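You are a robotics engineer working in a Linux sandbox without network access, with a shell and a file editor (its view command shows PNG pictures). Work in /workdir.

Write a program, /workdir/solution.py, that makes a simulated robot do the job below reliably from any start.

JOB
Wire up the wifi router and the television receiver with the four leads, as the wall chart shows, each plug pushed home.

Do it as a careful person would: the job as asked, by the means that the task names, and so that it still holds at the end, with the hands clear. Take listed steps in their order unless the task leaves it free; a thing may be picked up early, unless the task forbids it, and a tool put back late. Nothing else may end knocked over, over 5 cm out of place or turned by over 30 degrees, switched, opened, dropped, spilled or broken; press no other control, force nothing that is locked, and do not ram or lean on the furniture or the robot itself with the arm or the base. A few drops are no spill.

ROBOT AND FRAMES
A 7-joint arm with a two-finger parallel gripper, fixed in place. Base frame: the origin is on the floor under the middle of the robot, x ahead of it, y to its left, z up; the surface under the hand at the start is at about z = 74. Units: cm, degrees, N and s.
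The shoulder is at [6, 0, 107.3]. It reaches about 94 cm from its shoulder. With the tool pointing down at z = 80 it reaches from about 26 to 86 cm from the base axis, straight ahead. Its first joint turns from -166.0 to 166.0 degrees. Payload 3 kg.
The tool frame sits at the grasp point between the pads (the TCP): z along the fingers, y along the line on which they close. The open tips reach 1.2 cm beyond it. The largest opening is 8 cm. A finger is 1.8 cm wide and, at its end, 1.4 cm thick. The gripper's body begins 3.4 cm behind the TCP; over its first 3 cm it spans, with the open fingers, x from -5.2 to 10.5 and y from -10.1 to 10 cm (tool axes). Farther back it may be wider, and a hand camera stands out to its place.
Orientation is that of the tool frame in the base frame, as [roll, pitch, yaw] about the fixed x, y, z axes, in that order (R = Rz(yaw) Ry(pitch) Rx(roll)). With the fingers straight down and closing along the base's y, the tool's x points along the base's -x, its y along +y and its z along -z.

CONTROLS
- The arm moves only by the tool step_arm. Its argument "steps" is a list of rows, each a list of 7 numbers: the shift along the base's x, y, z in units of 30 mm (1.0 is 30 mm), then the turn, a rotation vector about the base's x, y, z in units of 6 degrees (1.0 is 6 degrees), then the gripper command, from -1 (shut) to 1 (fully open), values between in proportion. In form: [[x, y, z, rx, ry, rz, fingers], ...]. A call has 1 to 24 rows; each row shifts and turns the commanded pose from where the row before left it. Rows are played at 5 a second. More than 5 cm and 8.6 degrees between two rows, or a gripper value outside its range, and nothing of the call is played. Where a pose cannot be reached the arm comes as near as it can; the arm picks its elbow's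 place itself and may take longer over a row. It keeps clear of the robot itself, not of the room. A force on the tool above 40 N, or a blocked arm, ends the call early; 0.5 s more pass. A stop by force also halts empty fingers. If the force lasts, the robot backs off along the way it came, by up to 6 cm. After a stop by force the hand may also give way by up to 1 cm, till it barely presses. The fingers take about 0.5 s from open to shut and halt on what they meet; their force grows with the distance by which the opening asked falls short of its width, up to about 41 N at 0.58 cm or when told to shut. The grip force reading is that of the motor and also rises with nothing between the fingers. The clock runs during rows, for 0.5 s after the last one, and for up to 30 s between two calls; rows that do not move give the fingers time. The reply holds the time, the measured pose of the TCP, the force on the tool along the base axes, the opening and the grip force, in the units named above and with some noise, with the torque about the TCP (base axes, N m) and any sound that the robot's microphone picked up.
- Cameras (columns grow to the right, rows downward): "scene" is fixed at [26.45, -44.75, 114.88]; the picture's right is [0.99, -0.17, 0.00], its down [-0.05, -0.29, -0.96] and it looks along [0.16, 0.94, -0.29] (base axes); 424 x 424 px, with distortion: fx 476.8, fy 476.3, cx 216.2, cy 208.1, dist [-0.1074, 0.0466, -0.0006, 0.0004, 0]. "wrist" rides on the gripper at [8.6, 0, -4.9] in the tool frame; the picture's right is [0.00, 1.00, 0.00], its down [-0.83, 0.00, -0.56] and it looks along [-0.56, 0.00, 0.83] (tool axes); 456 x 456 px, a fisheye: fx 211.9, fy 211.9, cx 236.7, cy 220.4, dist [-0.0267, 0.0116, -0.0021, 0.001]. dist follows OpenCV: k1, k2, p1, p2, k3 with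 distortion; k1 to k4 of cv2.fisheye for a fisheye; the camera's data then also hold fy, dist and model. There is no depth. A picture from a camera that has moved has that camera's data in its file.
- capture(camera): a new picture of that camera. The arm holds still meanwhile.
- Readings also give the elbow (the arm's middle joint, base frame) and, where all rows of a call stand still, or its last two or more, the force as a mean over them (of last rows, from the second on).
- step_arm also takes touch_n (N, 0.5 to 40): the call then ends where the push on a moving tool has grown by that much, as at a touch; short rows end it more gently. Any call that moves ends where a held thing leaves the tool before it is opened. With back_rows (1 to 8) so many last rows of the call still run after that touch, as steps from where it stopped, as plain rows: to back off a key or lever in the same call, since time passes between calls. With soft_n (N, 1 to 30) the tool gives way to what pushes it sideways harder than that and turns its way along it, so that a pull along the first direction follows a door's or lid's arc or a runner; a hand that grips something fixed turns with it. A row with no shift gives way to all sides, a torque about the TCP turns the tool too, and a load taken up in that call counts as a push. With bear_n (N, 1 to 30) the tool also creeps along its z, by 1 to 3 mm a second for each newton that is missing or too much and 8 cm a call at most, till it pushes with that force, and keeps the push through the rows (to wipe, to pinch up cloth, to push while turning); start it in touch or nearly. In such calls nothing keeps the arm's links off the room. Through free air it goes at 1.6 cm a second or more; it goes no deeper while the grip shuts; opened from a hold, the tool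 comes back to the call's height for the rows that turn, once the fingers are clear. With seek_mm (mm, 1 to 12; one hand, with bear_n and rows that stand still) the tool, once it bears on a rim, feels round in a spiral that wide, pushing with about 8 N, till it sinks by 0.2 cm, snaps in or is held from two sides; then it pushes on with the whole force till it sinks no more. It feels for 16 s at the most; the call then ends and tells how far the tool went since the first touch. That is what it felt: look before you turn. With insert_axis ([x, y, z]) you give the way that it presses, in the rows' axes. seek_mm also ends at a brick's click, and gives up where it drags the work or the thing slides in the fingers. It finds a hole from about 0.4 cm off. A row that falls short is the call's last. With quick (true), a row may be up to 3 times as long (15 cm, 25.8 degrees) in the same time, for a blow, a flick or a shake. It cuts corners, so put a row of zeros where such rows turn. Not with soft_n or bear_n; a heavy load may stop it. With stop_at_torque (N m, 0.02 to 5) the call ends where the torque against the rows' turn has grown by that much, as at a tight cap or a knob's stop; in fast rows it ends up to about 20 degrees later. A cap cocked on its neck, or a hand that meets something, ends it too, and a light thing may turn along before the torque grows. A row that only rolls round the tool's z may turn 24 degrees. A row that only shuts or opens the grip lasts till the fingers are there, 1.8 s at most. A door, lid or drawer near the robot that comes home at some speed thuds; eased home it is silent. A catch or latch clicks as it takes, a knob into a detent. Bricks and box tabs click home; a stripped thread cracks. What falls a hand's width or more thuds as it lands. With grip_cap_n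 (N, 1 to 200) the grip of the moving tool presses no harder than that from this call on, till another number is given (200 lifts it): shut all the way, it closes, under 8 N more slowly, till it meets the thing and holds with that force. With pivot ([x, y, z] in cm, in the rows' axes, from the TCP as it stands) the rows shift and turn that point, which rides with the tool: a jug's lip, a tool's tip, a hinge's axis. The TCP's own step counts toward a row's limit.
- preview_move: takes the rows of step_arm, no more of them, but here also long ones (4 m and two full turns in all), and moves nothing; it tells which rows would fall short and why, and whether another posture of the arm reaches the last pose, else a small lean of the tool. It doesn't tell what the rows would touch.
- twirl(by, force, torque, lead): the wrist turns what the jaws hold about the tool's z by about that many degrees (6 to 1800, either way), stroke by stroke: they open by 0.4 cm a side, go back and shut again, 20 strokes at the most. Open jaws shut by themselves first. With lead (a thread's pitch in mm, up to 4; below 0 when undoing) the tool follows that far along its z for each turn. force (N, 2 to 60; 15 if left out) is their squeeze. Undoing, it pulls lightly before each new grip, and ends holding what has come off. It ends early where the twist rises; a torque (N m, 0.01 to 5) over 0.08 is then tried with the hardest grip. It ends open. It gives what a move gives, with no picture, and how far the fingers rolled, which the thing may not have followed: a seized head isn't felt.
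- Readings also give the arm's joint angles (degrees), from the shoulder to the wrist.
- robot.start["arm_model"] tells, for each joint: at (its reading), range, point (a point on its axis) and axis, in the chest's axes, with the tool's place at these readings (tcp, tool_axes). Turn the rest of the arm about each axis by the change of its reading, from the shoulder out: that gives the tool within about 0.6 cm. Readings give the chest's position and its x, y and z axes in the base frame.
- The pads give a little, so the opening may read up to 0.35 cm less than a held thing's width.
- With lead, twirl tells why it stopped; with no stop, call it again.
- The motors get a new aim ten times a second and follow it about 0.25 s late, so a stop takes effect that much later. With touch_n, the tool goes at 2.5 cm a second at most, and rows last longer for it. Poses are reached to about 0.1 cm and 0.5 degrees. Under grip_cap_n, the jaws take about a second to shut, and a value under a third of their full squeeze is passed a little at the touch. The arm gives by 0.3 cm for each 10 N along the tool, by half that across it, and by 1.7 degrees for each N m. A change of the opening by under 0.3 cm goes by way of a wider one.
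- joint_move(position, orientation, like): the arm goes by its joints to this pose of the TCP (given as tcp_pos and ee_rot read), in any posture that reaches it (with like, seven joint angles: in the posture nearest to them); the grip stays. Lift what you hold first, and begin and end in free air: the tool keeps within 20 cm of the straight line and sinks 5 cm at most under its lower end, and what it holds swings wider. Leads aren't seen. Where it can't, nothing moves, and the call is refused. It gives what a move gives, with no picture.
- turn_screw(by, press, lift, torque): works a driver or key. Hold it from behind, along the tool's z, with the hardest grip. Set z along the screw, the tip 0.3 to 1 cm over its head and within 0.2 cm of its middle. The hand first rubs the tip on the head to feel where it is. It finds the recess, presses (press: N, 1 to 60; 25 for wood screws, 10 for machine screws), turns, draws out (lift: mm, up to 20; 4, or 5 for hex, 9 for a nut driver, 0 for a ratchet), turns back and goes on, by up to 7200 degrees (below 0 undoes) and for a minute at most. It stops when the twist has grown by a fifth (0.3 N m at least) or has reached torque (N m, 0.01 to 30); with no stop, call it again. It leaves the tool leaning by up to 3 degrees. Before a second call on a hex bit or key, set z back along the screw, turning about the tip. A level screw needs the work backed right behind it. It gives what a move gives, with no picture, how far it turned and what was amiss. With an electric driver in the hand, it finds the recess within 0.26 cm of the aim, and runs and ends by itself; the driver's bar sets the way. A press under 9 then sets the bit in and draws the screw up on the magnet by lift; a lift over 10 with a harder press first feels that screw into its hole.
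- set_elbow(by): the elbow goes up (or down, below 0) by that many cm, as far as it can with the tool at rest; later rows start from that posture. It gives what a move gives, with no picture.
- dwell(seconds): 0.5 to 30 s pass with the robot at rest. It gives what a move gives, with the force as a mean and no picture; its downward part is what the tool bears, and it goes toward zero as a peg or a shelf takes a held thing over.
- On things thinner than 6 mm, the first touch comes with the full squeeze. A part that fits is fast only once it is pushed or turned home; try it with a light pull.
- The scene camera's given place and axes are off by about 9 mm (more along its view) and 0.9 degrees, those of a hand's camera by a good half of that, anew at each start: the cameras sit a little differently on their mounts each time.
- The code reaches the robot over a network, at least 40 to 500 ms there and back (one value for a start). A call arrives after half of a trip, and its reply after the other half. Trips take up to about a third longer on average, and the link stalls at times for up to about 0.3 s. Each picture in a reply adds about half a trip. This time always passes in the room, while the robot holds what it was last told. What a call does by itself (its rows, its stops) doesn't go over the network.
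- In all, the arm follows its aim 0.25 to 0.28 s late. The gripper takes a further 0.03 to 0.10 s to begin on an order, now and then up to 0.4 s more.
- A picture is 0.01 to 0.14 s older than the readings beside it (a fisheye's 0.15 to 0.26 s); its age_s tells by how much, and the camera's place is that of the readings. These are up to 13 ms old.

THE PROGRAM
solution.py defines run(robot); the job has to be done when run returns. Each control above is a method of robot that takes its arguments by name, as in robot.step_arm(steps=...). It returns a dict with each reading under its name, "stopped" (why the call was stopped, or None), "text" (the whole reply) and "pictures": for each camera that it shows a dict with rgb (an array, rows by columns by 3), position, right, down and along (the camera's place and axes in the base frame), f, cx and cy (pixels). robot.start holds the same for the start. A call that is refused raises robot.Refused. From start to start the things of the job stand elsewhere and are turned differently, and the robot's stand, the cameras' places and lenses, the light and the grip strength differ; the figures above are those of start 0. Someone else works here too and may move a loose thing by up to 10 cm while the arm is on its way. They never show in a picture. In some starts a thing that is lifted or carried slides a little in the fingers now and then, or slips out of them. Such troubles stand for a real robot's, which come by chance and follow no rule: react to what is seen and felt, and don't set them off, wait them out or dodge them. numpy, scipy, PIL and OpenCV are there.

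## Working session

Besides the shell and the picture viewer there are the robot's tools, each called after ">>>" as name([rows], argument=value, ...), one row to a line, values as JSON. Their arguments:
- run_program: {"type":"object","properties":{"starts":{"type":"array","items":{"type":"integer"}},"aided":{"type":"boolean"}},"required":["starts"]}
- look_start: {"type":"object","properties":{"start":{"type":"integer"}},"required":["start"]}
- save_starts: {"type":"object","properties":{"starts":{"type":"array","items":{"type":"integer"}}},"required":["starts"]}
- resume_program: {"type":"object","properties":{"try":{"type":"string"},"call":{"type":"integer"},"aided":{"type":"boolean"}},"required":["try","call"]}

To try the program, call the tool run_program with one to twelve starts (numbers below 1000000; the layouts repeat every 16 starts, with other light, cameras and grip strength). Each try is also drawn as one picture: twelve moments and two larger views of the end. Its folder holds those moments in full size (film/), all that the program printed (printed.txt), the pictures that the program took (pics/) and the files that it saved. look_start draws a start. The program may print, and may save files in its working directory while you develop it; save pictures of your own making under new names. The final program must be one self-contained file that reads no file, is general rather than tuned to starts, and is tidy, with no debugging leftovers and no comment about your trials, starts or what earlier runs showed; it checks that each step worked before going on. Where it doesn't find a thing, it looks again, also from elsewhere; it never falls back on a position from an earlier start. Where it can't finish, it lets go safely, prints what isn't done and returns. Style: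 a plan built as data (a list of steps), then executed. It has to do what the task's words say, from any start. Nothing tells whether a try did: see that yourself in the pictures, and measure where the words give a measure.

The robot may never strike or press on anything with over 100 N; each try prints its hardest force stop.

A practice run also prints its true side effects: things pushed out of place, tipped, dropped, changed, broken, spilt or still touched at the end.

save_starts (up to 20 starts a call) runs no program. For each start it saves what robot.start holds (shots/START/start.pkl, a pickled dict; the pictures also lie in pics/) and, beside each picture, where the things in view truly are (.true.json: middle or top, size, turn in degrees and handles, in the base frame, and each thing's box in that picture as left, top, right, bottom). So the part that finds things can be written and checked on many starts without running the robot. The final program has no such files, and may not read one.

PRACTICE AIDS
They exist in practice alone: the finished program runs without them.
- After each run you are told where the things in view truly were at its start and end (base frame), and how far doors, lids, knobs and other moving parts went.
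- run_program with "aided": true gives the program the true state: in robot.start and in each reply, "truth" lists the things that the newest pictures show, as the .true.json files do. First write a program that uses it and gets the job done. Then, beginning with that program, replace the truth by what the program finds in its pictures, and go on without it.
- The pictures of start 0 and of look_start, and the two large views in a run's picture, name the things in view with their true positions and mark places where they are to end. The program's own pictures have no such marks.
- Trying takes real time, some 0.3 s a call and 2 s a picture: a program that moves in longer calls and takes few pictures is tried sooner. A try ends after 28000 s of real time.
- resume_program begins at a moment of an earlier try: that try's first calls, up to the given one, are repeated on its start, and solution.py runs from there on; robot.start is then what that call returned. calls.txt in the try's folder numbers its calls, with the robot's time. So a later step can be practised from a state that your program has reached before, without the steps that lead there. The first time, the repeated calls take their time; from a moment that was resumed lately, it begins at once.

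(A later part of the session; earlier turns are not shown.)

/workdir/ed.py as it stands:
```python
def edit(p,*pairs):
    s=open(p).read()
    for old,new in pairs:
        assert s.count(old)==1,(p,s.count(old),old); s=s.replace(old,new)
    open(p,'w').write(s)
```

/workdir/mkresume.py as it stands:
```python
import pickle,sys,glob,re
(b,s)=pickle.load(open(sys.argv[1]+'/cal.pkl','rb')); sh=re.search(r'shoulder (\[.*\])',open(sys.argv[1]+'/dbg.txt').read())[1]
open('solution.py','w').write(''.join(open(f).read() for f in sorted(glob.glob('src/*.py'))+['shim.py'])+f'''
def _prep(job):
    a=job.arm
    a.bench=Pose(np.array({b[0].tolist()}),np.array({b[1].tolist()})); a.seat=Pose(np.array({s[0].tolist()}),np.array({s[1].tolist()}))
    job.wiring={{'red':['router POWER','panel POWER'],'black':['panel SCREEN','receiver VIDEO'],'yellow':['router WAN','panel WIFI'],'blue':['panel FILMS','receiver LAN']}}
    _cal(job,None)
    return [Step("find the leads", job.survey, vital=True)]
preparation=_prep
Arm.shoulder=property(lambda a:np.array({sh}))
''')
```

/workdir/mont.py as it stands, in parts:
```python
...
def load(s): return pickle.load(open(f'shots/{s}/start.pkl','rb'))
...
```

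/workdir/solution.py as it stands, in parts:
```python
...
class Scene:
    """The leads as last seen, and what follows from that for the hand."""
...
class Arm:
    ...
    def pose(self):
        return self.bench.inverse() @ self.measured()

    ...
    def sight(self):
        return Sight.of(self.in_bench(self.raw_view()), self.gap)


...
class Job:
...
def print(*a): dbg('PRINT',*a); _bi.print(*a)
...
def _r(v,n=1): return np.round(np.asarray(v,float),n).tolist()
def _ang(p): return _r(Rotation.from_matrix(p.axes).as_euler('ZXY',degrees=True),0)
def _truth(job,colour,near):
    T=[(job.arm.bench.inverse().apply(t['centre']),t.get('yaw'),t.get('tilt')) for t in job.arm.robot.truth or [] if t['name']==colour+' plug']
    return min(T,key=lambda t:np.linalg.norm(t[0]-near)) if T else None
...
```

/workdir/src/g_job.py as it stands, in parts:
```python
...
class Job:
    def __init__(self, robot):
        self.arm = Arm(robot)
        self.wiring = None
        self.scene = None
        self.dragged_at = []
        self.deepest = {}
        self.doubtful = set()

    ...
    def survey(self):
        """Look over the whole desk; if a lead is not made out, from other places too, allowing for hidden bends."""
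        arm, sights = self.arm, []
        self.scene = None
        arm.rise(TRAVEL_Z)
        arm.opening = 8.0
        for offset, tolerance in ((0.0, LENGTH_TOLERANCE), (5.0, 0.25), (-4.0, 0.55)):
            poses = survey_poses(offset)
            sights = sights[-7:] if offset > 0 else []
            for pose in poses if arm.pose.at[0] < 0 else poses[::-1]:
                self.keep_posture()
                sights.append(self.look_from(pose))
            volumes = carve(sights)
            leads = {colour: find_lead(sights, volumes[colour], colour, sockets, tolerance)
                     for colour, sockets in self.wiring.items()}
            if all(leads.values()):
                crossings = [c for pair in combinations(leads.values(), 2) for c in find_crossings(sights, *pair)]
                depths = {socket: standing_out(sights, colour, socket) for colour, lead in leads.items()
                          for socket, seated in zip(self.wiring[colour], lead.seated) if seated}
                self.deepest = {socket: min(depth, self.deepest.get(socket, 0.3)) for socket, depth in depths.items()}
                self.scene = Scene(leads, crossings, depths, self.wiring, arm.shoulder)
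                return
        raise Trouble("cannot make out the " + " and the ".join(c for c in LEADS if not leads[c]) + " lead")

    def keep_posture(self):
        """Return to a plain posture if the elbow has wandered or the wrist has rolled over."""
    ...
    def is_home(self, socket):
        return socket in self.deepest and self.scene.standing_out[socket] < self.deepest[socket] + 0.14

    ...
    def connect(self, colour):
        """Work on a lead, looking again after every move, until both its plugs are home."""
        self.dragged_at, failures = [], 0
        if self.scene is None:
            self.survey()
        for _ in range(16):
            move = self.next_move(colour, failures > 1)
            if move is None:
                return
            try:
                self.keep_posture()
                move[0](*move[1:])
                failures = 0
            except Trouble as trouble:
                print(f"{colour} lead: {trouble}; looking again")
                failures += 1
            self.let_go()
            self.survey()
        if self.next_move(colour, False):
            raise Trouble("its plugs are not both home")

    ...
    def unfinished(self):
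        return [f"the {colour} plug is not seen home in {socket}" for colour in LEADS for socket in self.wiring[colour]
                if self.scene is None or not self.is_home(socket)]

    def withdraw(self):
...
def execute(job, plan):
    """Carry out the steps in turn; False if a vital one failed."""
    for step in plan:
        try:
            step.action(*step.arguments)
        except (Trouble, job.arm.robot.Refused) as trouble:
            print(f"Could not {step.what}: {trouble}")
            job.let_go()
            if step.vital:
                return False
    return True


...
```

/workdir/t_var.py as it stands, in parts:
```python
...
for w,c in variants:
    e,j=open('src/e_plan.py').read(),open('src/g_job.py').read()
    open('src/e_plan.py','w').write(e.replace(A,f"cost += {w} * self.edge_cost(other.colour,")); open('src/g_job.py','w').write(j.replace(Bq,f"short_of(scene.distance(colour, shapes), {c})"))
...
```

>>> resume_program(try="028_start273", call=102, aided=true)

```text
start 273: the program ran to its end; ended at 315 s after 82 calls; force stops 0; side effects: none; picture: runs/029_start273/film.png
truly, at the start (base frame, cm): yellow lead middle [52.1, 13.1, 74.3]; yellow plug middle [48.7, 30.5, 74.7], turned -36.0 degrees; yellow plug middle [69.8, 15.3, 74.7], turned -36.0 degrees; blue lead middle [28.1, 27.5, 73.3]; blue plug middle [20.5, 43.6, 74.7], turned -22.0 degrees; blue plug middle [44.6, 33.8, 74.7], turned -22.0 degrees; red lead middle [28.8, 37.4, 74.3]; red plug middle [28.5, 47.6, 74.6], turned -31.0 degrees; red plug middle [38.0, 42.0, 74.6], turned -31.0 degrees; black lead middle [58.5, 17.9, 74.3]; black plug middle [57.1, 28.0, 74.6], turned -25.0 degrees; black plug middle [67.1, 23.4, 74.6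], turned -25.0 degrees
truly, at the end (base frame, cm): yellow lead middle [52.1, 13.1, 74.3]; yellow plug middle [48.7, 30.5, 74.7], turned -36.0 degrees; yellow plug middle [69.8, 15.3, 74.7], turned -36.0 degrees; blue lead middle [28.1, 27.5, 73.3]; blue plug middle [20.5, 43.6, 74.7], turned -22.0 degrees; blue plug middle [44.6, 33.8, 74.7], turned -22.0 degrees; red lead middle [28.8, 37.4, 74.3]; red plug middle [28.5, 47.6, 74.6], turned -31.0 degrees; red plug middle [38.0, 42.0, 74.6], turned -31.0 degrees; black lead middle [56.7, 26.5, 76.5]; black plug middle [58.8, 36.5, 77.5], turned -45.0 degrees; black plug middle [66.6, 28.7, 77.7], turned -44.0 degrees
before [9.98, -1.78, 3.41] 94 -45.0
before [21.01, -1.63, 3.71] 88 -45.0
panel SCREEN 0.00:2.8 0.00:2.9 0.01:6.7 0.06:7.9 0.06:8.0 0.11:8.4 0.11:7.9 0.14:8.1 0.20:8.0 0.48:3.7 0.70:-0.7 0.70:-0.6 0.74:-0.2 0.74:-0.5
push True True
after panel SCREEN [9.98, -1.64, 3.51] 93 -45.0
after panel SCREEN [21.01, -1.63, 3.71] 89 -45.0
receiver VIDEO 0.00:-0.5 0.00:3.0 0.00:3.5 0.01:3.5 0.01:6.6 0.01:6.8 0.09:7.6 0.09:7.8 0.15:7.7 0.14:7.3 0.25:8.0 0.33:7.8 0.33:7.8 0.57:3.5
push True False
after receiver VIDEO [9.98, -1.64, 3.51] 93 -45.0
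after receiver VIDEO [21.01, -1.63, 3.71] 88 -44.0
```

```bash
cd /workdir; cat > mkreplay.py <<'E'
import pickle,sys,subprocess
run,a,b,colour=sys.argv[1],int(sys.argv[2]),int(sys.argv[3]),sys.argv[4]
subprocess.run(['python','mkresume.py',run])
L=pickle.load(open(run+'/rec.pkl','rb'))
open('solution.py','a').write(f'''
_CALLS={[(i,L[i][0],L[i][1]) for i in range(a+1,b+1)]!r}
def _run(robot):
    job=Job(robot); _prep(job); a=job.arm
    def show(tag):
        a.sight(); t=_truth(job,{colour!r},a.pose.at)
        print(tag,_r(a.pose.at,2),_ang(a.pose),a.gap,'plug',t and (_r(t[0],2),t[1],t[2]),_r(np.array(a.reading.get('mean force',a.reading['force']))@a.bench.axes),[l for l in a.reading['text'].splitlines() if l.startswith('heard')])
    show('start')
    for i,n,k in _CALLS:
        if n=='capture': continue
        a.reading=getattr(robot,n)(**k); show(i)
''')
E
python mkreplay.py runs/028_start273 46 57 black; python -c "import ast;ast.parse(open('/workdir/solution.py').read())"
```

```text
(no output)
```

>>> resume_program(try="028_start273", call=46, aided=true)

```text
start 273: the program ran to its end; ended at 113 s after 23 calls; force stops 0; side effects: none; picture: runs/030_start273/film.png
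truly, at the start (base frame, cm): yellow lead middle [52.1, 13.1, 74.3]; yellow plug middle [48.7, 30.5, 74.7], turned -36.0 degrees; yellow plug middle [69.8, 15.3, 74.7], turned -36.0 degrees; blue lead middle [28.1, 27.5, 73.3]; blue plug middle [20.5, 43.6, 74.7], turned -22.0 degrees; blue plug middle [44.6, 33.8, 74.7], turned -22.0 degrees; red lead middle [28.8, 37.4, 74.3]; red plug middle [28.5, 47.6, 74.6], turned -31.0 degrees; red plug middle [38.0, 42.0, 74.6], turned -31.0 degrees; black lead middle [58.5, 17.9, 74.3]; black plug middle [57.1, 28.0, 74.6], turned -25.0 degrees; black plug middle [67.1, 23.4, 74.6], turned -25.0 degrees
truly, at the end (base frame, cm): yellow lead middle [52.1, 13.1, 74.3]; yellow plug middle [48.7, 30.5, 74.7], turned -36.0 degrees; yellow plug middle [69.8, 15.3, 74.7], turned -36.0 degrees; blue lead middle [28.1, 27.5, 73.3]; blue plug middle [20.5, 43.6, 74.7], turned -22.0 degrees; blue plug middle [44.6, 33.8, 74.7], turned -22.0 degrees; red lead middle [28.8, 37.4, 74.3]; red plug middle [28.5, 47.6, 74.6], turned -31.0 degrees; red plug middle [38.0, 42.0, 74.6], turned -31.0 degrees; black lead middle [55.7, 25.6, 75.0]; black plug middle [58.8, 36.5, 77.4], turned -45.0 degrees; blue face cloth middle [77.2, -18.6, 75.5], its own corners [[71.2, -11.0, 74.3], [78.9, -12.9, 74.1], [86.4, -23.2, 74.3], [68.0, -23.7, 74.1]], 31% lying open; folded yellow t-shirt middle [61.8, -30.3, 75.0], turned -46.0 degrees; folded yellow t-shirt middle [61.9, -30.9, 77.0], turned -44.0 degrees
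start [14.78, -8.86, 1.54] [110.0, 0.0, 175.0] 3.02 plug ([14.79, -8.85, 0.61], -25.0, 90) [0.0, 0.4, -0.1] []
47 [14.78, -8.86, 1.53] [110.0, 0.0, 175.0] 2.01 plug ([14.79, -8.85, 0.71], -25.0, 90) [-0.2, 0.2, 0.1] []
48 [10.04, -7.47, 6.94] [90.0, 0.0, 175.0] 2.01 plug ([10.05, -7.37, 5.81], -45.0, 98) [-0.1, 0.2, -0.2] []
49 [10.03, -4.43, 4.47] [90.0, -0.0, 175.0] 2.01 plug ([10.05, -4.4, 3.31], -45.0, 98) [0.1, -1.0, -0.4] []
50 [10.09, -3.34, 4.58] [90.0, -0.0, 175.0] 2.01 plug ([10.05, -3.27, 3.41], -45.0, 98) [-0.0, -0.1, -0.4] []
51 [10.07, -2.54, 4.47] [90.0, -0.0, 175.0] 2.01 plug ([10.12, -2.49, 3.31], -45.0, 96) [0.4, -0.5, -1.3] []
52 [9.99, -1.7, 4.57] [90.0, 0.0, 176.0] 2.01 plug ([9.98, -1.64, 3.41], -45.0, 95) [-1.3, -8.0, 0.8] ['heard: snap']
53 [9.99, -1.7, 4.57] [90.0, 0.0, 176.0] 2.91 plug ([9.98, -1.64, 3.41], -45.0, 95) [-0.2, 0.1, -0.2] []
54 [9.88, -1.68, 8.49] [90.0, 0.0, 176.0] 2.91 plug ([9.98, -1.64, 3.41], -45.0, 95) [-0.2, 0.2, 0.0] []
55 [9.87, -1.68, 8.46] [90.0, 0.0, 176.0] 7.99 plug ([9.98, -1.64, 3.41], -45.0, 95) [0.1, -0.0, 0.1] []
56 [9.98, -4.85, 12.08] [90.0, 0.0, 176.0] 7.99 plug ([9.98, -1.64, 3.41], -45.0, 95) [-0.2, 0.5, 0.2] []
57 [35.9, -18.96, 16.04] [90.0, -1.0, -170.0] 7.99 plug ([23.98, -4.89, 0.61], -62.0, 90) [0.9, -0.3, 0.0] []
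```

```bash
cd /workdir; python - <<'E'
from ed import edit
edit('src/g_job.py',
('''        self.scene = None
        self.dragged_at = []
''','''        self.scene = None
        self.scene_is_fresh = False
        self.dragged_at = []
'''),
('''        arm, sights = self.arm, []
        self.scene = None
''','''        arm, sights = self.arm, []
'''),
('''                self.scene = Scene(leads, crossings, depths, self.wiring, arm.shoulder)
''','''                self.scene, self.scene_is_fresh = Scene(leads, crossings, depths, self.wiring, arm.shoulder), True
'''),
('''        if self.scene is None:
            self.survey()
''','''        if not self.scene_is_fresh:
            self.survey()
'''),
('''                return
            try:
                self.keep_posture()
''','''                return
            self.scene_is_fresh = False
            try:
                self.keep_posture()
'''),
('''        return [f"the {colour} plug is not seen home in {socket}" for colour in LEADS for socket in self.wiring[colour]
                if self.scene is None or not self.is_home(socket)]
''','''        undone = [f"no {colour} plug is seen home in {socket}"
                  for colour in LEADS for socket in self.wiring[colour] if not self.is_home(socket)]
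        return undone if self.scene_is_fresh else [*undone, "the leads could not be checked after the last move"]
'''),
('''        except (Trouble, job.arm.robot.Refused) as trouble:''','''        except (Trouble, job.arm.robot.Refused, ValueError, IndexError) as trouble:'''),
('''    """Carry out the steps in turn; False if a vital one failed."""''','''    """Carry out the steps in turn; False if a vital one failed. A reckoning that breaks down fails its step."""'''))
E
cat src/*.py > solution.py; awk 'length>120{print FILENAME": "FNR}' solution.py; python - <<'E'
import ast,re,collections
s=open('/workdir/solution.py').read(); t=ast.parse(s)
words=collections.Counter(re.findall(r'\w+',s))
names=set()
for n in ast.walk(t):
    if isinstance(n,(ast.FunctionDef,ast.ClassDef)): names.add(n.name)
    elif isinstance(n,ast.Name) and isinstance(n.ctx,ast.Store): names.add(n.id)
    elif isinstance(n,ast.alias): names.add((n.asname or n.name).split('.')[0])
    elif isinstance(n,ast.arg): names.add(n.arg)
print('unused:',[n for n in names if words[n]<2])
for f in ast.walk(t):
    if isinstance(f,ast.FunctionDef):
        st={n.id for n in ast.walk(f) if isinstance(n,ast.Name) and isinstance(n.ctx,ast.Store)}|{a.arg for a in f.args.args}
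        ld={n.id for n in ast.walk(f) if isinstance(n,ast.Name) and isinstance(n.ctx,ast.Load)}
        if st-ld-{'_','self'}: print(f.name,st-ld-{'_','self'})
print(len(s.splitlines()),'lines', [l for l in s.splitlines() if re.search(r'open\(|pickle|truth|dbg|TODO|start [0-9]',l)])
E
grep -n "print(" solution.py; grep -n "^\s*#" solution.py; md5sum solution.py; cp solution.py old/final_031.py
```

```text
unused: ['__matmul__']
1570 lines []
1501:                print(f"{colour} lead: {trouble}; looking again")
1556:            print(f"Could not {step.what}: {trouble}")
1570:    print("Not done: " + "; ".join(undone) if undone else "Done: all eight plugs are home.")
23:# The equipment, in the bench frame.
37:# Coarse look of the bench: x range, y range, z range, samples along each, brightness, warmth.
121:# ---------------------------------------------------------------------------------- pictures
205:# ---------------------------------------------------------------------------------- the bench
353:# ---------------------------------------------------------------------------------- the leads
799:# ---------------------------------------------------------------------------------- making room
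1055:# ---------------------------------------------------------------------------------- the arm
1152:# ---------------------------------------------------------------------------------- the job
1185:    # Getting to know the place.
1269:    # Making room.
1358:    # Handling a plug.
1466:    # A lead from start to end.
1526:# ---------------------------------------------------------------------------------- the plan
b6d1dbfb043b5af8436d39e85d06bd7f  solution.py
```

>>> run_program(starts=[289,290,292,294,295,296,297,298,299,301,302,303])

```text
start 289: the program ran to its end; ended at 635 s after 307 calls; force stops 0; side effects: none; picture: runs/031_start289/film.png
truly, at the start (base frame, cm): yellow lead middle [52.1, 13.1, 74.3]; yellow plug middle [48.7, 30.5, 74.7], turned -36.0 degrees; yellow plug middle [69.8, 15.3, 74.7], turned -36.0 degrees; blue lead middle [28.1, 27.5, 73.3]; blue plug middle [20.5, 43.6, 74.7], turned -22.0 degrees; blue plug middle [44.6, 33.8, 74.7], turned -22.0 degrees; red lead middle [28.8, 37.4, 74.3]; red plug middle [28.5, 47.6, 74.6], turned -31.0 degrees; red plug middle [38.0, 42.0, 74.6], turned -31.0 degrees; black lead middle [58.5, 17.9, 74.3]; black plug middle [57.1, 28.0, 74.6], turned -25.0 degrees; black plug middle [67.1, 23.4, 74.6], turned -25.0 degrees
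truly, at the end (base frame, cm): yellow lead middle [30.5, 48.1, 75.5]; yellow plug middle [29.9, 65.7, 77.6], turned -45.0 degrees; yellow plug middle [48.3, 47.3, 77.7], turned -45.0 degrees; blue lead middle [56.2, 22.4, 75.5]; blue plug middle [55.4, 40.2, 77.6], turned -45.0 degrees; blue plug middle [73.8, 21.8, 77.6], turned -45.0 degrees; red lead middle [34.7, 48.5, 76.8]; red plug middle [36.9, 58.4, 77.7], turned -45.0 degrees; red plug middle [44.7, 50.7, 77.6], turned -45.0 degrees; black lead middle [56.6, 26.6, 76.7]; black plug middle [58.8, 36.5, 77.6], turned -45.0 degrees; black plug middle [66.6, 28.7, 77.6], turned -45.0 degrees
Done: all eight plugs are home.

start 290: the program ran to its end; ended at 789 s after 409 calls; force stops 0; side effects: none; picture: runs/031_start290/film.png
truly, at the start (base frame, cm): yellow lead middle [41.7, 28.2, 74.3]; yellow plug middle [45.1, 45.6, 74.7], turned -58.0 degrees; yellow plug middle [58.9, 23.6, 74.7], turned -58.0 degrees; blue lead middle [21.8, 46.9, 74.3]; blue plug middle [20.6, 64.9, 74.7], turned -43.0 degrees; blue plug middle [39.4, 47.0, 74.7], turned -44.0 degrees; red lead middle [20.6, 45.4, 74.6]; red plug middle [19.1, 55.6, 74.6], turned -24.0 degrees; red plug middle [29.5, 50.7, 74.6], turned -26.0 degrees; black lead middle [48.2, 28.5, 74.3]; black plug middle [50.8, 38.4, 74.6], turned -47.0 degrees; black plug middle [58.3, 30.3, 74.6], turned -47.0 degrees
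truly, at the end (base frame, cm): yellow lead middle [23.5, 55.1, 75.3]; yellow plug middle [22.9, 72.7, 77.6], turned -45.0 degrees; yellow plug middle [41.2, 54.3, 77.5], turned -45.0 degrees; blue lead middle [49.2, 29.4, 75.5]; blue plug middle [48.3, 47.3, 77.6], turned -45.0 degrees; blue plug middle [66.7, 28.9, 77.6], turned -45.0 degrees; red lead middle [27.7, 55.6, 76.6]; red plug middle [29.8, 65.5, 77.6], turned -45.0 degrees; red plug middle [37.6, 57.7, 77.6], turned -45.0 degrees; black lead middle [49.6, 33.6, 76.7]; black plug middle [51.7, 43.6, 77.6], turned -45.0 degrees; black plug middle [59.5, 35.8, 77.6], turned -45.0 degrees
Done: all eight plugs are home.

start 292: the program ran to its end; ended at 768 s after 386 calls; force stops 0; side effects: none; picture: runs/031_start292/film.png
truly, at the start (base frame, cm): yellow lead middle [34.2, 28.5, 74.3]; yellow plug middle [35.1, 46.2, 74.7], turned -49.0 degrees; yellow plug middle [52.0, 26.5, 74.7], turned -49.0 degrees; blue lead middle [12.9, 54.6, 74.3]; blue plug middle [13.2, 72.5, 74.7], turned -48.0 degrees; blue plug middle [30.7, 53.2, 74.7], turned -48.0 degrees; red lead middle [13.0, 62.1, 74.3]; red plug middle [18.9, 70.5, 74.6], turned -68.0 degrees; red plug middle [23.0, 60.3, 74.6], turned -68.0 degrees; black lead middle [37.1, 32.1, 74.3]; black plug middle [42.6, 40.7, 74.6], turned -65.0 degrees; black plug middle [47.3, 30.8, 74.6], turned -65.0 degrees
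truly, at the end (base frame, cm): yellow lead middle [20.0, 58.7, 75.5]; yellow plug middle [19.3, 76.3, 77.7], turned -45.0 degrees; yellow plug middle [37.7, 57.9, 77.6], turned -45.0 degrees; blue lead middle [45.7, 33.0, 75.4]; blue plug middle [44.8, 50.8, 77.6], turned -45.0 degrees; blue plug middle [63.2, 32.4, 77.6], turned -45.0 degrees; red lead middle [24.1, 59.1, 76.7]; red plug middle [26.3, 69.1, 77.6], turned -45.0 degrees; red plug middle [34.1, 61.3, 77.6], turned -45.0 degrees; black lead middle [46.0, 37.2, 76.8]; black plug middle [48.2, 47.1, 77.6], turned -45.0 degrees; black plug middle [56.0, 39.3, 77.7], turned -45.0 degrees
Done: all eight plugs are home.

start 294: the program ran to its end; ended at 743 s after 403 calls; force stops 0; side effects: none; picture: runs/031_start294/film.png
truly, at the start (base frame, cm): yellow lead middle [27.6, 25.0, 74.1]; yellow plug middle [27.5, 42.7, 74.7], turned -47.0 degrees; yellow plug middle [45.4, 23.8, 74.7], turned -46.0 degrees; blue lead middle [13.9, 42.3, 74.3]; blue plug middle [14.2, 60.1, 74.7], turned -48.0 degrees; blue plug middle [31.6, 40.8, 74.7], turned -48.0 degrees; red lead middle [16.5, 54.1, 74.3]; red plug middle [20.1, 64.2, 74.6], turned -54.0 degrees; red plug middle [26.5, 55.2, 74.6], turned -54.0 degrees; black lead middle [34.1, 35.1, 74.3]; black plug middle [37.6, 45.3, 74.6], turned -56.0 degrees; black plug middle [43.7, 36.2, 74.6], turned -56.0 degrees
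truly, at the end (base frame, cm): yellow lead middle [13.2, 58.5, 75.4]; yellow plug middle [12.3, 76.3, 77.6], turned -45.0 degrees; yellow plug middle [30.7, 57.9, 77.6], turned -45.0 degrees; blue lead middle [38.5, 33.0, 75.4]; blue plug middle [37.7, 50.8, 77.6], turned -45.0 degrees; blue plug middle [56.1, 32.4, 77.6], turned -45.0 degrees; red lead middle [17.4, 58.6, 76.7]; red plug middle [19.2, 69.1, 77.6], turned -45.0 degrees; red plug middle [27.0, 61.3, 77.6], turned -45.0 degrees; black lead middle [39.7, 36.5, 76.8]; black plug middle [41.1, 47.1, 77.7], turned -45.0 degrees; black plug middle [48.9, 39.4, 77.6], turned -45.0 degrees
Done: all eight plugs are home.

start 295: the program ran to its end; ended at 849 s after 431 calls; force stops 0; side effects: none; picture: runs/031_start295/film.png
truly, at the start (base frame, cm): yellow lead middle [41.7, 11.1, 74.3]; yellow plug middle [41.0, 28.4, 74.7], turned -47.0 degrees; yellow plug middle [60.1, 10.8, 74.7], turned -49.0 degrees; blue lead middle [16.2, 37.6, 74.3]; blue plug middle [14.3, 55.3, 74.7], turned -41.0 degrees; blue plug middle [34.0, 38.4, 74.7], turned -41.0 degrees; red lead middle [22.3, 34.1, 74.3]; red plug middle [18.9, 43.7, 74.6], turned -13.0 degrees; red plug middle [29.6, 41.2, 74.6], turned -13.0 degrees; black lead middle [39.8, 12.5, 74.4]; black plug middle [40.8, 22.5, 74.6], turned -39.0 degrees; black plug middle [49.1, 16.3, 74.6], turned -35.0 degrees
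truly, at the end (base frame, cm): yellow lead middle [23.9, 40.6, 75.4]; yellow plug middle [22.8, 58.6, 77.6], turned -45.0 degrees; yellow plug middle [41.2, 40.2, 77.6], turned -45.0 degrees; blue lead middle [49.1, 15.5, 75.4]; blue plug middle [48.3, 33.1, 77.6], turned -45.0 degrees; blue plug middle [66.7, 14.8, 77.6], turned -45.0 degrees; red lead middle [27.6, 41.4, 76.7]; red plug middle [29.8, 51.4, 77.6], turned -45.0 degrees; red plug middle [37.6, 43.6, 77.6], turned -45.0 degrees; black lead middle [49.6, 19.5, 76.7]; black plug middle [51.7, 29.4, 77.6], turned -45.0 degrees; black plug middle [59.5, 21.7, 77.6], turned -45.0 degrees
Done: all eight plugs are home.

start 296: the program ran to its end; ended at 744 s after 406 calls; force stops 0; side effects: none; picture: runs/031_start296/film.png
truly, at the start (base frame, cm): yellow lead middle [45.5, 17.6, 74.4]; yellow plug middle [44.6, 35.4, 74.8], turned -44.0 degrees; yellow plug middle [63.3, 17.3, 74.7], turned -44.0 degrees; blue lead middle [13.7, 39.1, 74.1]; blue plug middle [17.9, 56.4, 74.7], turned -61.0 degrees; blue plug middle [30.7, 33.7, 74.7], turned -61.0 degrees; red lead middle [27.0, 38.8, 74.3]; red plug middle [24.8, 48.8, 74.6], turned -20.0 degrees; red plug middle [35.2, 45.0, 74.6], turned -20.0 degrees; black lead middle [40.4, 29.4, 74.3]; black plug middle [41.8, 39.5, 74.6], turned -41.0 degrees; black plug middle [50.1, 32.3, 74.6], turned -41.0 degrees
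truly, at the end (base frame, cm): yellow lead middle [23.5, 48.1, 75.4]; yellow plug middle [22.9, 65.6, 77.6], turned -45.0 degrees; yellow plug middle [41.3, 47.3, 77.6], turned -45.0 degrees; blue lead middle [49.1, 22.5, 75.4]; blue plug middle [48.3, 40.2, 77.6], turned -45.0 degrees; blue plug middle [66.7, 21.8, 77.6], turned -45.0 degrees; red lead middle [27.6, 48.5, 76.7]; red plug middle [29.8, 58.5, 77.6], turned -45.0 degrees; red plug middle [37.6, 50.7, 77.6], turned -45.0 degrees; black lead middle [49.6, 26.6, 76.7]; black plug middle [51.7, 36.5, 77.6], turned -45.0 degrees; black plug middle [59.5, 28.7, 77.6], turned -45.0 degrees
Done: all eight plugs are home.

start 297: the program ran to its end; ended at 701 s after 379 calls; force stops 0; side effects: none; picture: runs/031_start297/film.png
truly, at the start (base frame, cm): yellow lead middle [48.2, 21.8, 74.3]; yellow plug middle [47.8, 39.6, 74.7], turned -46.0 degrees; yellow plug middle [66.0, 21.0, 74.7], turned -46.0 degrees; blue lead middle [25.2, 44.5, 74.3]; blue plug middle [21.3, 61.9, 74.7], turned -34.0 degrees; blue plug middle [42.7, 47.2, 74.7], turned -34.0 degrees; red lead middle [26.6, 49.3, 74.3]; red plug middle [27.9, 59.5, 74.6], turned -40.0 degrees; red plug middle [36.4, 52.4, 74.6], turned -40.0 degrees; black lead middle [50.7, 23.9, 74.3]; black plug middle [54.4, 33.4, 74.6], turned -54.0 degrees; black plug middle [60.9, 24.5, 74.6], turned -54.0 degrees
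truly, at the end (base frame, cm): yellow lead middle [30.5, 55.2, 75.4]; yellow plug middle [29.9, 72.7, 77.6], turned -45.0 degrees; yellow plug middle [48.3, 54.3, 77.6], turned -45.0 degrees; blue lead middle [56.2, 29.5, 75.5]; blue plug middle [55.4, 47.3, 77.6], turned -45.0 degrees; blue plug middle [73.8, 28.9, 77.7], turned -45.0 degrees; red lead middle [34.7, 55.6, 76.7]; red plug middle [36.9, 65.5, 77.6], turned -45.0 degrees; red plug middle [44.7, 57.8, 77.6], turned -45.0 degrees; black lead middle [56.6, 33.6, 76.7]; black plug middle [58.8, 43.6, 77.6], turned -45.0 degrees; black plug middle [66.6, 35.8, 77.6], turned -45.0 degrees
Done: all eight plugs are home.

start 298: the program ran to its end; ended at 765 s after 380 calls; force stops 0; side effects: none; picture: runs/031_start298/film.png
truly, at the start (base frame, cm): yellow lead middle [46.3, 14.7, 74.2]; yellow plug middle [38.8, 30.8, 74.7], turned -22.0 degrees; yellow plug middle [62.9, 21.1, 74.7], turned -22.0 degrees; blue lead middle [22.4, 50.9, 74.3]; blue plug middle [22.1, 68.7, 74.7], turned -46.0 degrees; blue plug middle [40.2, 50.0, 74.7], turned -46.0 degrees; red lead middle [24.7, 51.7, 74.3]; red plug middle [28.1, 61.3, 74.6], turned -52.0 degrees; red plug middle [34.8, 52.6, 74.6], turned -52.0 degrees; black lead middle [47.1, 25.9, 74.3]; black plug middle [52.7, 34.4, 74.6], turned -66.0 degrees; black plug middle [57.2, 24.3, 74.6], turned -66.0 degrees
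truly, at the end (base frame, cm): yellow lead middle [27.0, 51.6, 75.5]; yellow plug middle [26.4, 69.2, 77.7], turned -45.0 degrees; yellow plug middle [44.8, 50.8, 77.6], turned -45.0 degrees; blue lead middle [52.8, 25.9, 75.4]; blue plug middle [51.8, 43.7, 77.6], turned -45.0 degrees; blue plug middle [70.3, 25.3, 77.6], turned -45.0 degrees; red lead middle [31.1, 52.1, 76.7]; red plug middle [33.3, 62.0, 77.6], turned -46.0 degrees; red plug middle [41.1, 54.2, 77.6], turned -45.0 degrees; black lead middle [53.1, 30.1, 76.7]; black plug middle [55.3, 40.0, 77.6], turned -45.0 degrees; black plug middle [63.0, 32.3, 77.6], turned -45.0 degrees
Done: all eight plugs are home.

start 299: the program ran to its end; ended at 754 s after 412 calls; force stops 0; side effects: none; picture: runs/031_start299/film.png
truly, at the start (base frame, cm): yellow lead middle [46.6, 20.7, 74.3]; yellow plug middle [46.3, 35.1, 74.7], turned -50.0 degrees; yellow plug middle [63.0, 15.1, 74.7], turned -50.0 degrees; blue lead middle [21.5, 39.8, 74.3]; blue plug middle [16.0, 56.7, 74.7], turned -29.0 degrees; blue plug middle [38.8, 44.1, 74.7], turned -29.0 degrees; red lead middle [19.2, 43.4, 74.3]; red plug middle [23.4, 52.6, 74.6], turned -57.0 degrees; red plug middle [29.4, 43.4, 74.6], turned -57.0 degrees; black lead middle [36.2, 20.9, 74.3]; black plug middle [41.2, 29.9, 74.6], turned -62.0 degrees; black plug middle [46.4, 20.2, 74.7], turned -62.0 degrees
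truly, at the end (base frame, cm): yellow lead middle [24.5, 51.2, 75.4]; yellow plug middle [22.9, 65.6, 77.5], turned -45.0 degrees; yellow plug middle [41.2, 47.3, 77.6], turned -45.0 degrees; blue lead middle [48.6, 22.8, 75.4]; blue plug middle [48.3, 40.2, 77.6], turned -45.0 degrees; blue plug middle [66.7, 21.8, 77.6], turned -45.0 degrees; red lead middle [27.7, 48.5, 76.5]; red plug middle [29.8, 58.5, 77.6], turned -45.0 degrees; red plug middle [37.6, 50.7, 77.5], turned -45.0 degrees; black lead middle [49.5, 26.6, 76.7]; black plug middle [51.7, 36.5, 77.6], turned -45.0 degrees; black plug middle [59.5, 28.7, 77.6], turned -45.0 degrees
Done: all eight plugs are home.

start 301: the program ran to its end; ended at 732 s after 408 calls; force stops 0; side effects: none; picture: runs/031_start301/film.png
truly, at the start (base frame, cm): yellow lead middle [34.4, 22.4, 74.3]; yellow plug middle [37.0, 40.0, 74.7], turned -55.0 degrees; yellow plug middle [51.8, 18.6, 74.7], turned -55.0 degrees; blue lead middle [7.8, 51.8, 74.3]; blue plug middle [14.9, 68.1, 74.7], turned -70.0 degrees; blue plug middle [23.6, 43.6, 74.7], turned -70.0 degrees; red lead middle [17.1, 47.8, 74.3]; red plug middle [17.7, 58.0, 74.6], turned -35.0 degrees; red plug middle [26.6, 51.6, 74.6], turned -35.0 degrees; black lead middle [45.6, 24.5, 74.3]; black plug middle [47.6, 34.5, 74.6], turned -44.0 degrees; black plug middle [55.5, 26.8, 74.6], turned -44.0 degrees
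truly, at the end (base frame, cm): yellow lead middle [16.5, 55.2, 75.4]; yellow plug middle [15.8, 72.7, 77.6], turned -45.0 degrees; yellow plug middle [34.2, 54.3, 77.6], turned -45.0 degrees; blue lead middle [42.1, 29.5, 75.5]; blue plug middle [41.2, 47.3, 77.6], turned -45.0 degrees; blue plug middle [59.6, 28.9, 77.7], turned -45.0 degrees; red lead middle [20.5, 55.6, 76.6]; red plug middle [22.7, 65.5, 77.6], turned -46.0 degrees; red plug middle [30.5, 57.7, 77.6], turned -45.0 degrees; black lead middle [42.5, 33.6, 76.8]; black plug middle [44.7, 43.6, 77.6], turned -45.0 degrees; black plug middle [52.4, 35.8, 77.7], turned -45.0 degrees
Done: all eight plugs are home.

start 302: the program ran to its end; ended at 886 s after 503 calls; force stops 0; side effects: none; picture: runs/031_start302/film.png
truly, at the start (base frame, cm): yellow lead middle [32.4, 26.3, 74.3]; yellow plug middle [31.7, 44.1, 74.7], turned -45.0 degrees; yellow plug middle [50.2, 25.8, 74.7], turned -45.0 degrees; blue lead middle [14.2, 54.8, 74.3]; blue plug middle [13.0, 70.7, 74.7], turned -48.0 degrees; blue plug middle [30.5, 51.6, 74.7], turned -48.0 degrees; red lead middle [8.5, 43.9, 74.3]; red plug middle [14.4, 52.3, 74.7], turned -68.0 degrees; red plug middle [18.6, 42.1, 74.6], turned -68.0 degrees; black lead middle [31.6, 29.2, 74.3]; black plug middle [32.7, 39.4, 74.6], turned -39.0 degrees; black plug middle [41.3, 32.5, 74.6], turned -39.0 degrees
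truly, at the end (base frame, cm): yellow lead middle [13.0, 58.4, 75.5]; yellow plug middle [12.3, 76.2, 77.6], turned -45.0 degrees; yellow plug middle [30.6, 57.9, 77.6], turned -45.0 degrees; blue lead middle [39.6, 34.9, 75.4]; blue plug middle [37.7, 50.8, 77.6], turned -45.0 degrees; blue plug middle [56.1, 32.4, 77.6], turned -45.0 degrees; red lead middle [16.9, 59.3, 76.8]; red plug middle [19.2, 69.1, 77.7], turned -45.0 degrees; red plug middle [27.0, 61.3, 77.6], turned -45.0 degrees; black lead middle [39.0, 37.2, 76.7]; black plug middle [41.1, 47.1, 77.6], turned -45.0 degrees; black plug middle [48.9, 39.3, 77.6], turned -45.0 degrees
Done: all eight plugs are home.

start 303: the program ran to its end; ended at 655 s after 355 calls; force stops 0; side effects: none; picture: runs/031_start303/film.png
truly, at the start (base frame, cm): yellow lead middle [39.9, 24.6, 74.3]; yellow plug middle [40.8, 41.9, 74.7], turned -50.0 degrees; yellow plug middle [58.7, 22.1, 74.7], turned -58.0 degrees; blue lead middle [12.9, 41.2, 74.2]; blue plug middle [14.3, 58.9, 74.7], turned -52.0 degrees; blue plug middle [30.5, 38.6, 74.7], turned -52.0 degrees; red lead middle [23.2, 44.8, 74.3]; red plug middle [24.0, 55.0, 74.6], turned -37.0 degrees; red plug middle [32.8, 48.4, 74.6], turned -37.0 degrees; black lead middle [36.0, 23.8, 74.6]; black plug middle [43.6, 31.5, 74.6], turned -74.0 degrees; black plug middle [45.3, 19.5, 74.7], turned -82.0 degrees
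truly, at the end (base frame, cm): yellow lead middle [20.0, 51.6, 75.4]; yellow plug middle [19.3, 69.2, 77.6], turned -45.0 degrees; yellow plug middle [37.7, 50.8, 77.6], turned -45.0 degrees; blue lead middle [45.5, 26.0, 75.3]; blue plug middle [44.8, 43.7, 77.5], turned -45.0 degrees; blue plug middle [63.2, 25.4, 77.6], turned -45.0 degrees; red lead middle [24.1, 52.1, 76.7]; red plug middle [26.3, 62.0, 77.6], turned -45.0 degrees; red plug middle [34.1, 54.2, 77.6], turned -45.0 degrees; black lead middle [46.0, 30.1, 77.0]; black plug middle [48.2, 40.1, 77.6], turned -45.0 degrees; black plug middle [55.9, 32.3, 77.7], turned -45.0 degrees
Done: all eight plugs are home.
```

```bash
cd /workdir; md5sum solution.py old/final_031.py; cat src/*.py | cmp - solution.py && echo same; tail -n 5 runs/031_*/printed.txt; python - <<'E'
from PIL import Image, ImageDraw
import glob
runs=sorted(glob.glob('runs/031_start*'))
M=Image.new('RGB',(4*456,3*456))
for k,r in enumerate(runs):
    im=Image.open(r+'/film.png').convert('RGB').crop((750,600,1170,1000)).resize((456,434))
    M.paste(im,((k%4)*456,(k//4)*456+20)); ImageDraw.Draw(M).text(((k%4)*456+4,(k//4)*456+4),r[5:],fill='white')
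M.save('v/ends.png')
E
```

```text
b6d1dbfb043b5af8436d39e85d06bd7f  solution.py
b6d1dbfb043b5af8436d39e85d06bd7f  old/final_031.py
same
==> runs/031_start289/printed.txt <==
Done: all eight plugs are home.

==> runs/031_start290/printed.txt <==
Done: all eight plugs are home.

==> runs/031_start292/printed.txt <==
Done: all eight plugs are home.

==> runs/031_start294/printed.txt <==
Done: all eight plugs are home.

==> runs/031_start295/printed.txt <==
Done: all eight plugs are home.

==> runs/031_start296/printed.txt <==
Done: all eight plugs are home.

==> runs/031_start297/printed.txt <==
Done: all eight plugs are home.

==> runs/031_start298/printed.txt <==
Done: all eight plugs are home.

==> runs/031_start299/printed.txt <==
Done: all eight plugs are home.

==> runs/031_start301/printed.txt <==
Done: all eight plugs are home.

==> runs/031_start302/printed.txt <==
Done: all eight plugs are home.

==> runs/031_start303/printed.txt <==
Done: all eight plugs are home.
```

View /workdir/runs/031_start299/film.png

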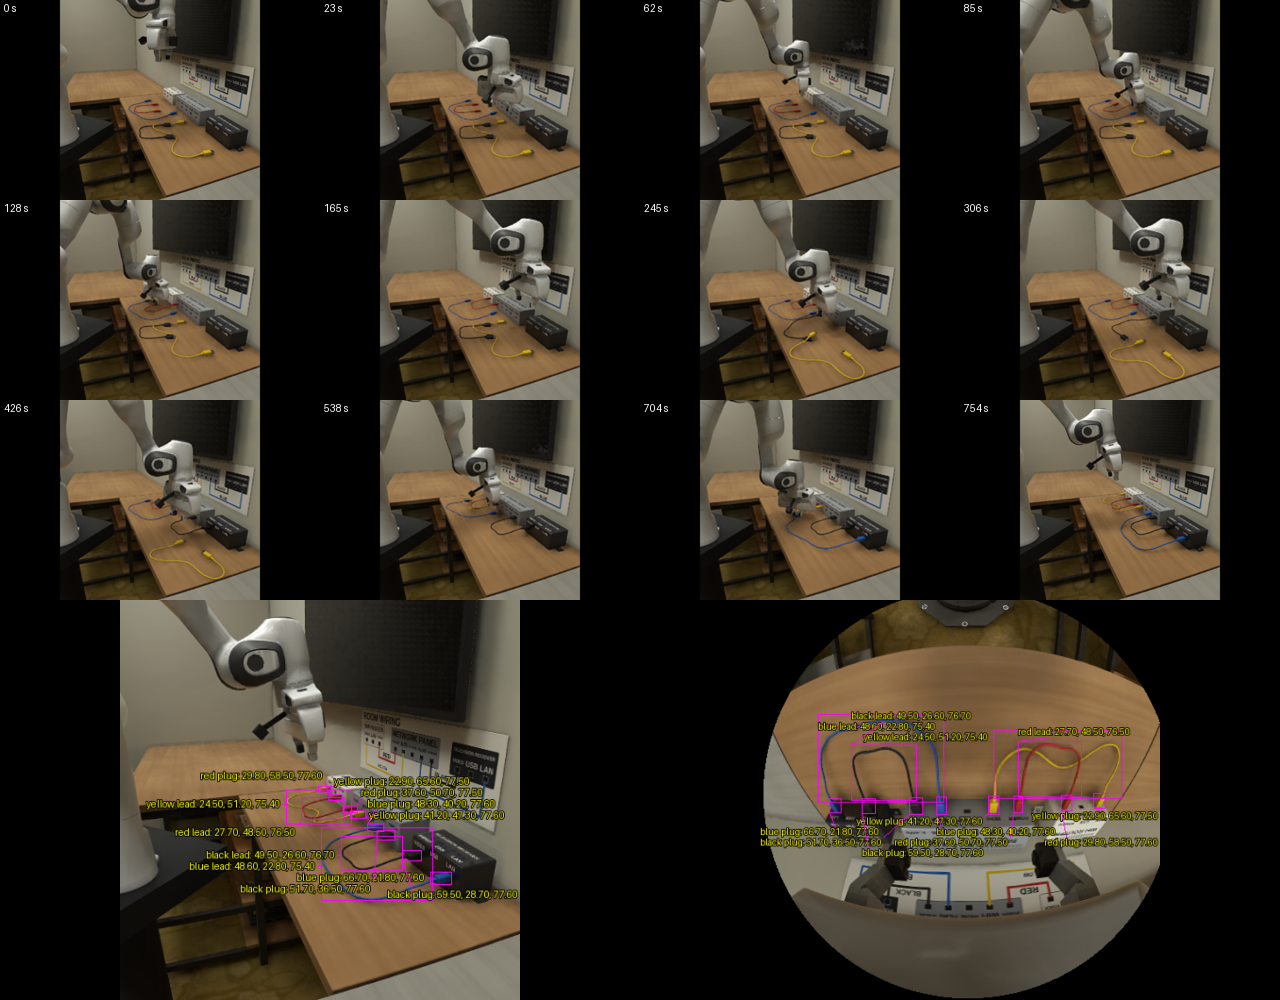

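View /workdir/v/ends.png

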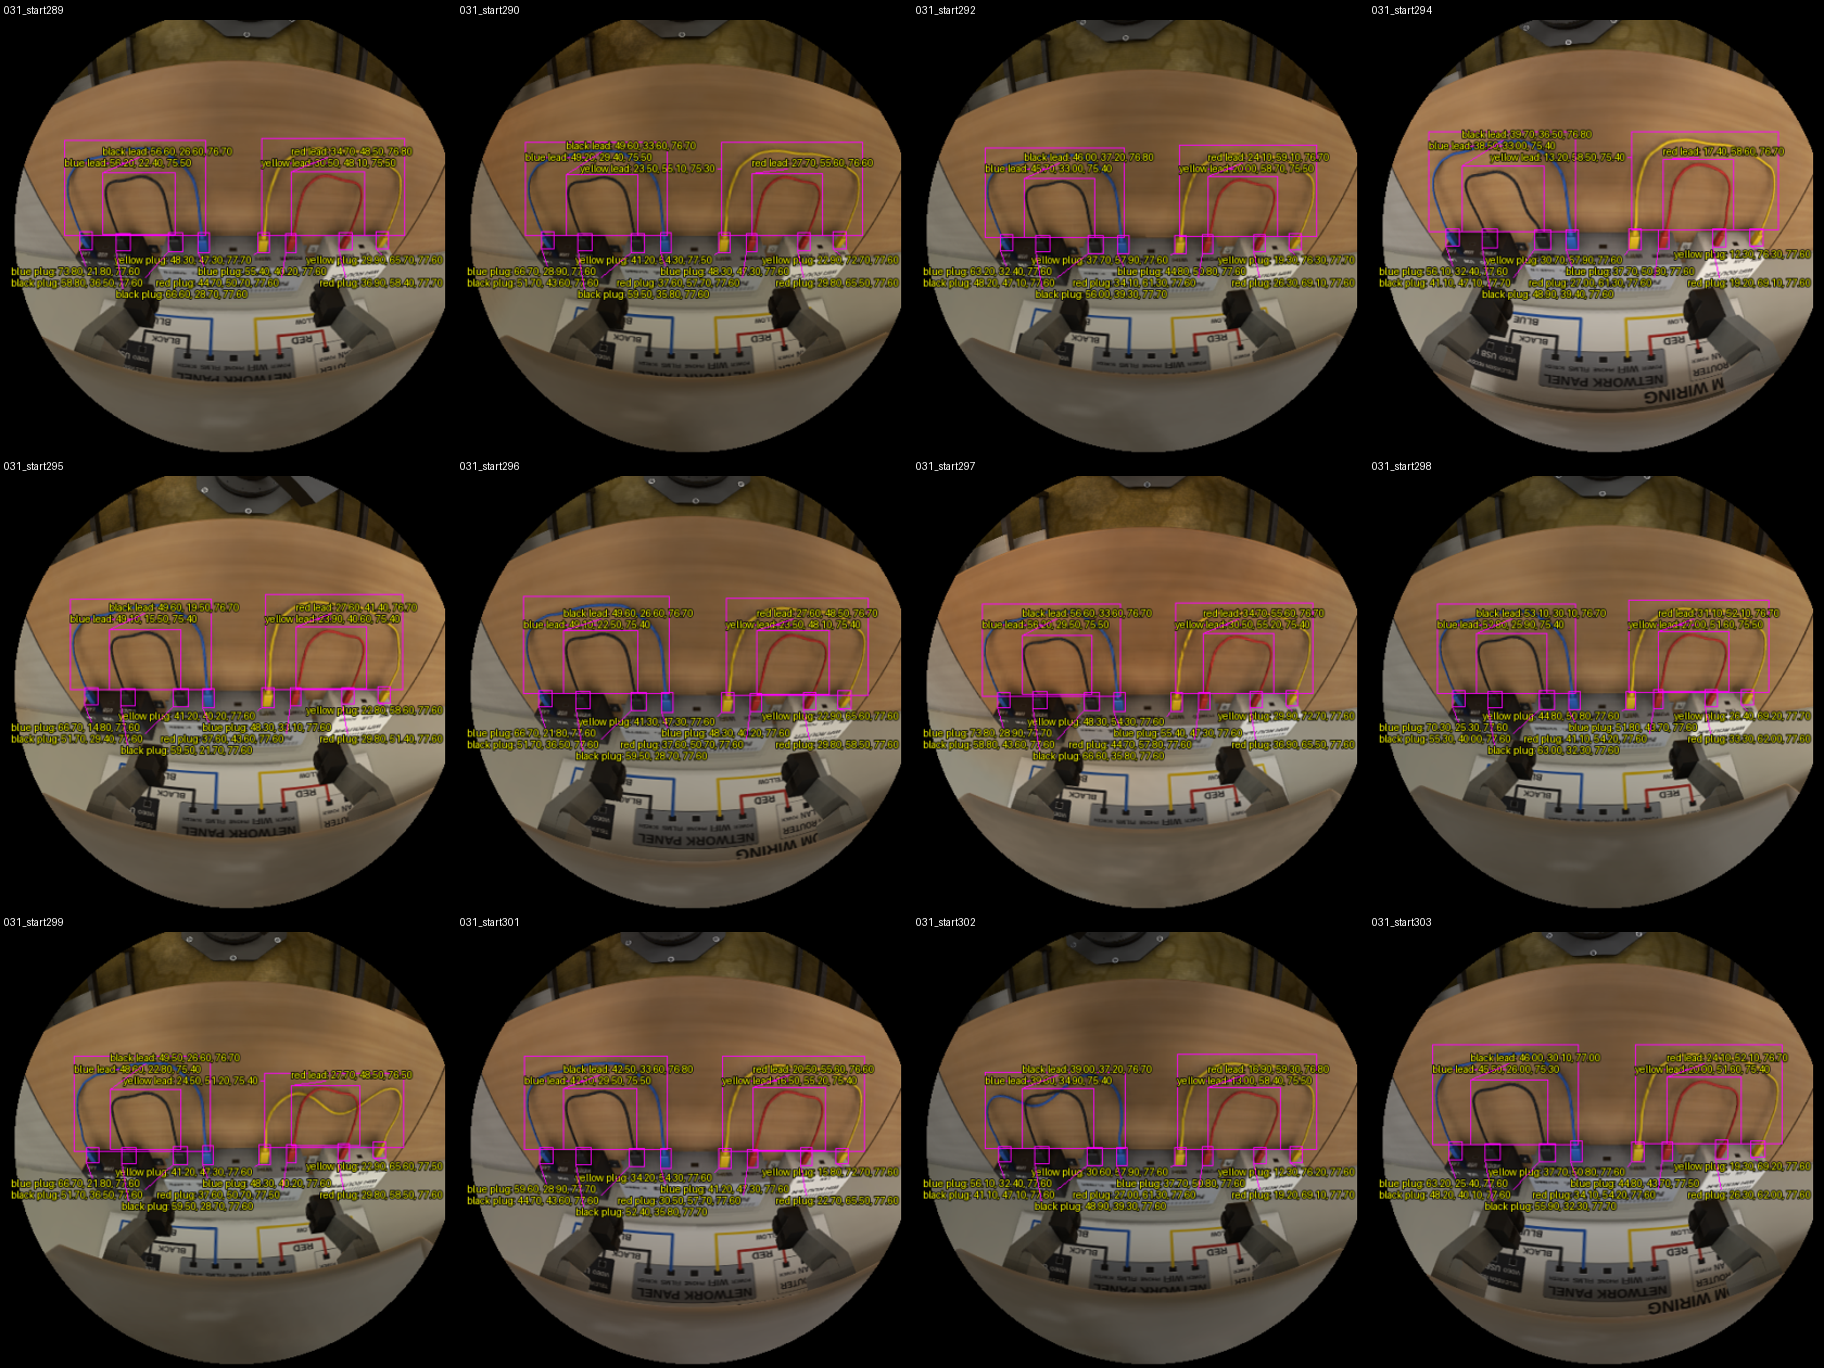

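```bash
cd /workdir; for b in 013 015 020 021 023 028 031; do echo "$b: $(ls -d runs/${b}_start* | wc -l) tries, $(grep -l '^Done' runs/${b}_start*/printed.txt | wc -l) done"; done; for f in $(grep -L '^Done' runs/{013,015,020,021,023,028}_start*/printed.txt); do echo "== $f"; cut -c1-170 $f | head -6; done; echo; cat runs/{013,015,020,021,023,028}_start*/printed.txt | grep "looking again" | sed -E 's/(red|black|yellow|blue)/X/g' | cut -c1-90 | sort | uniq -c | sort -rn
```

```text
013: 12 tries, 12 done
015: 12 tries, 11 done
020: 12 tries, 10 done
021: 12 tries, 12 done
023: 12 tries, 11 done
028: 12 tries, 12 done
031: 12 tries, 12 done
== runs/015_start91/printed.txt
black lead: the black plug is not where it was; looking again
black lead: the black plug is not where it was; looking again
Could not connect the black lead (panel SCREEN to receiver VIDEO): its plugs are not both home
yellow lead: the yellow plug is not where it was; looking again
yellow lead: the yellow plug is not where it was; looking again
yellow lead: the yellow plug is not where it was; looking again
== runs/020_start102/printed.txt
red lead: the red plug is not squarely in the fingers; looking again
red lead: the red plug is not squarely in the fingers; looking again
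red lead: the red plug is not squarely in the fingers; looking again
red lead: the red plug is not squarely in the fingers; looking again
red lead: the red plug is not squarely in the fingers; looking again
red lead: the red plug is not squarely in the fingers; looking again
== runs/020_start123/printed.txt
Could not connect the black lead (panel SCREEN to receiver VIDEO): cannot make out the black lead
Could not connect the yellow lead (router WAN to panel WIFI): cannot make out the black lead
Could not connect the blue lead (panel FILMS to receiver LAN): cannot make out the black lead
Could not check the red lead (router POWER to panel POWER): cannot make out the black lead
Could not check the black lead (panel SCREEN to receiver VIDEO): cannot make out the black lead
Could not check the yellow lead (router WAN to panel WIFI): cannot make out the black lead
== runs/023_start235/printed.txt
Could not connect the yellow lead (router WAN to panel WIFI): cannot make out the yellow lead
Could not connect the blue lead (panel FILMS to receiver LAN): cannot make out the yellow lead
Could not check the red lead (router POWER to panel POWER): cannot make out the yellow lead
Could not check the black lead (panel SCREEN to receiver VIDEO): cannot make out the yellow lead
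Could not check the yellow lead (router WAN to panel WIFI): cannot make out the yellow lead
Could not check the blue lead (panel FILMS to receiver LAN): cannot make out the yellow lead

      7 X lead: the X plug is not where it was; looking again
      7 X lead: a place is out of reach; looking again
      6 X lead: the X plug is not squarely in the fingers; looking again
      1 X lead: the X plug does not go into panel WIFI; looking again
      1 X lead: the X cable is not where it was; looking again
      1 X lead: the X cable has slipped out; looking again
      1 X lead: something is in the way of the fingers; looking again
      1 X lead: missed the X cable; looking again
```

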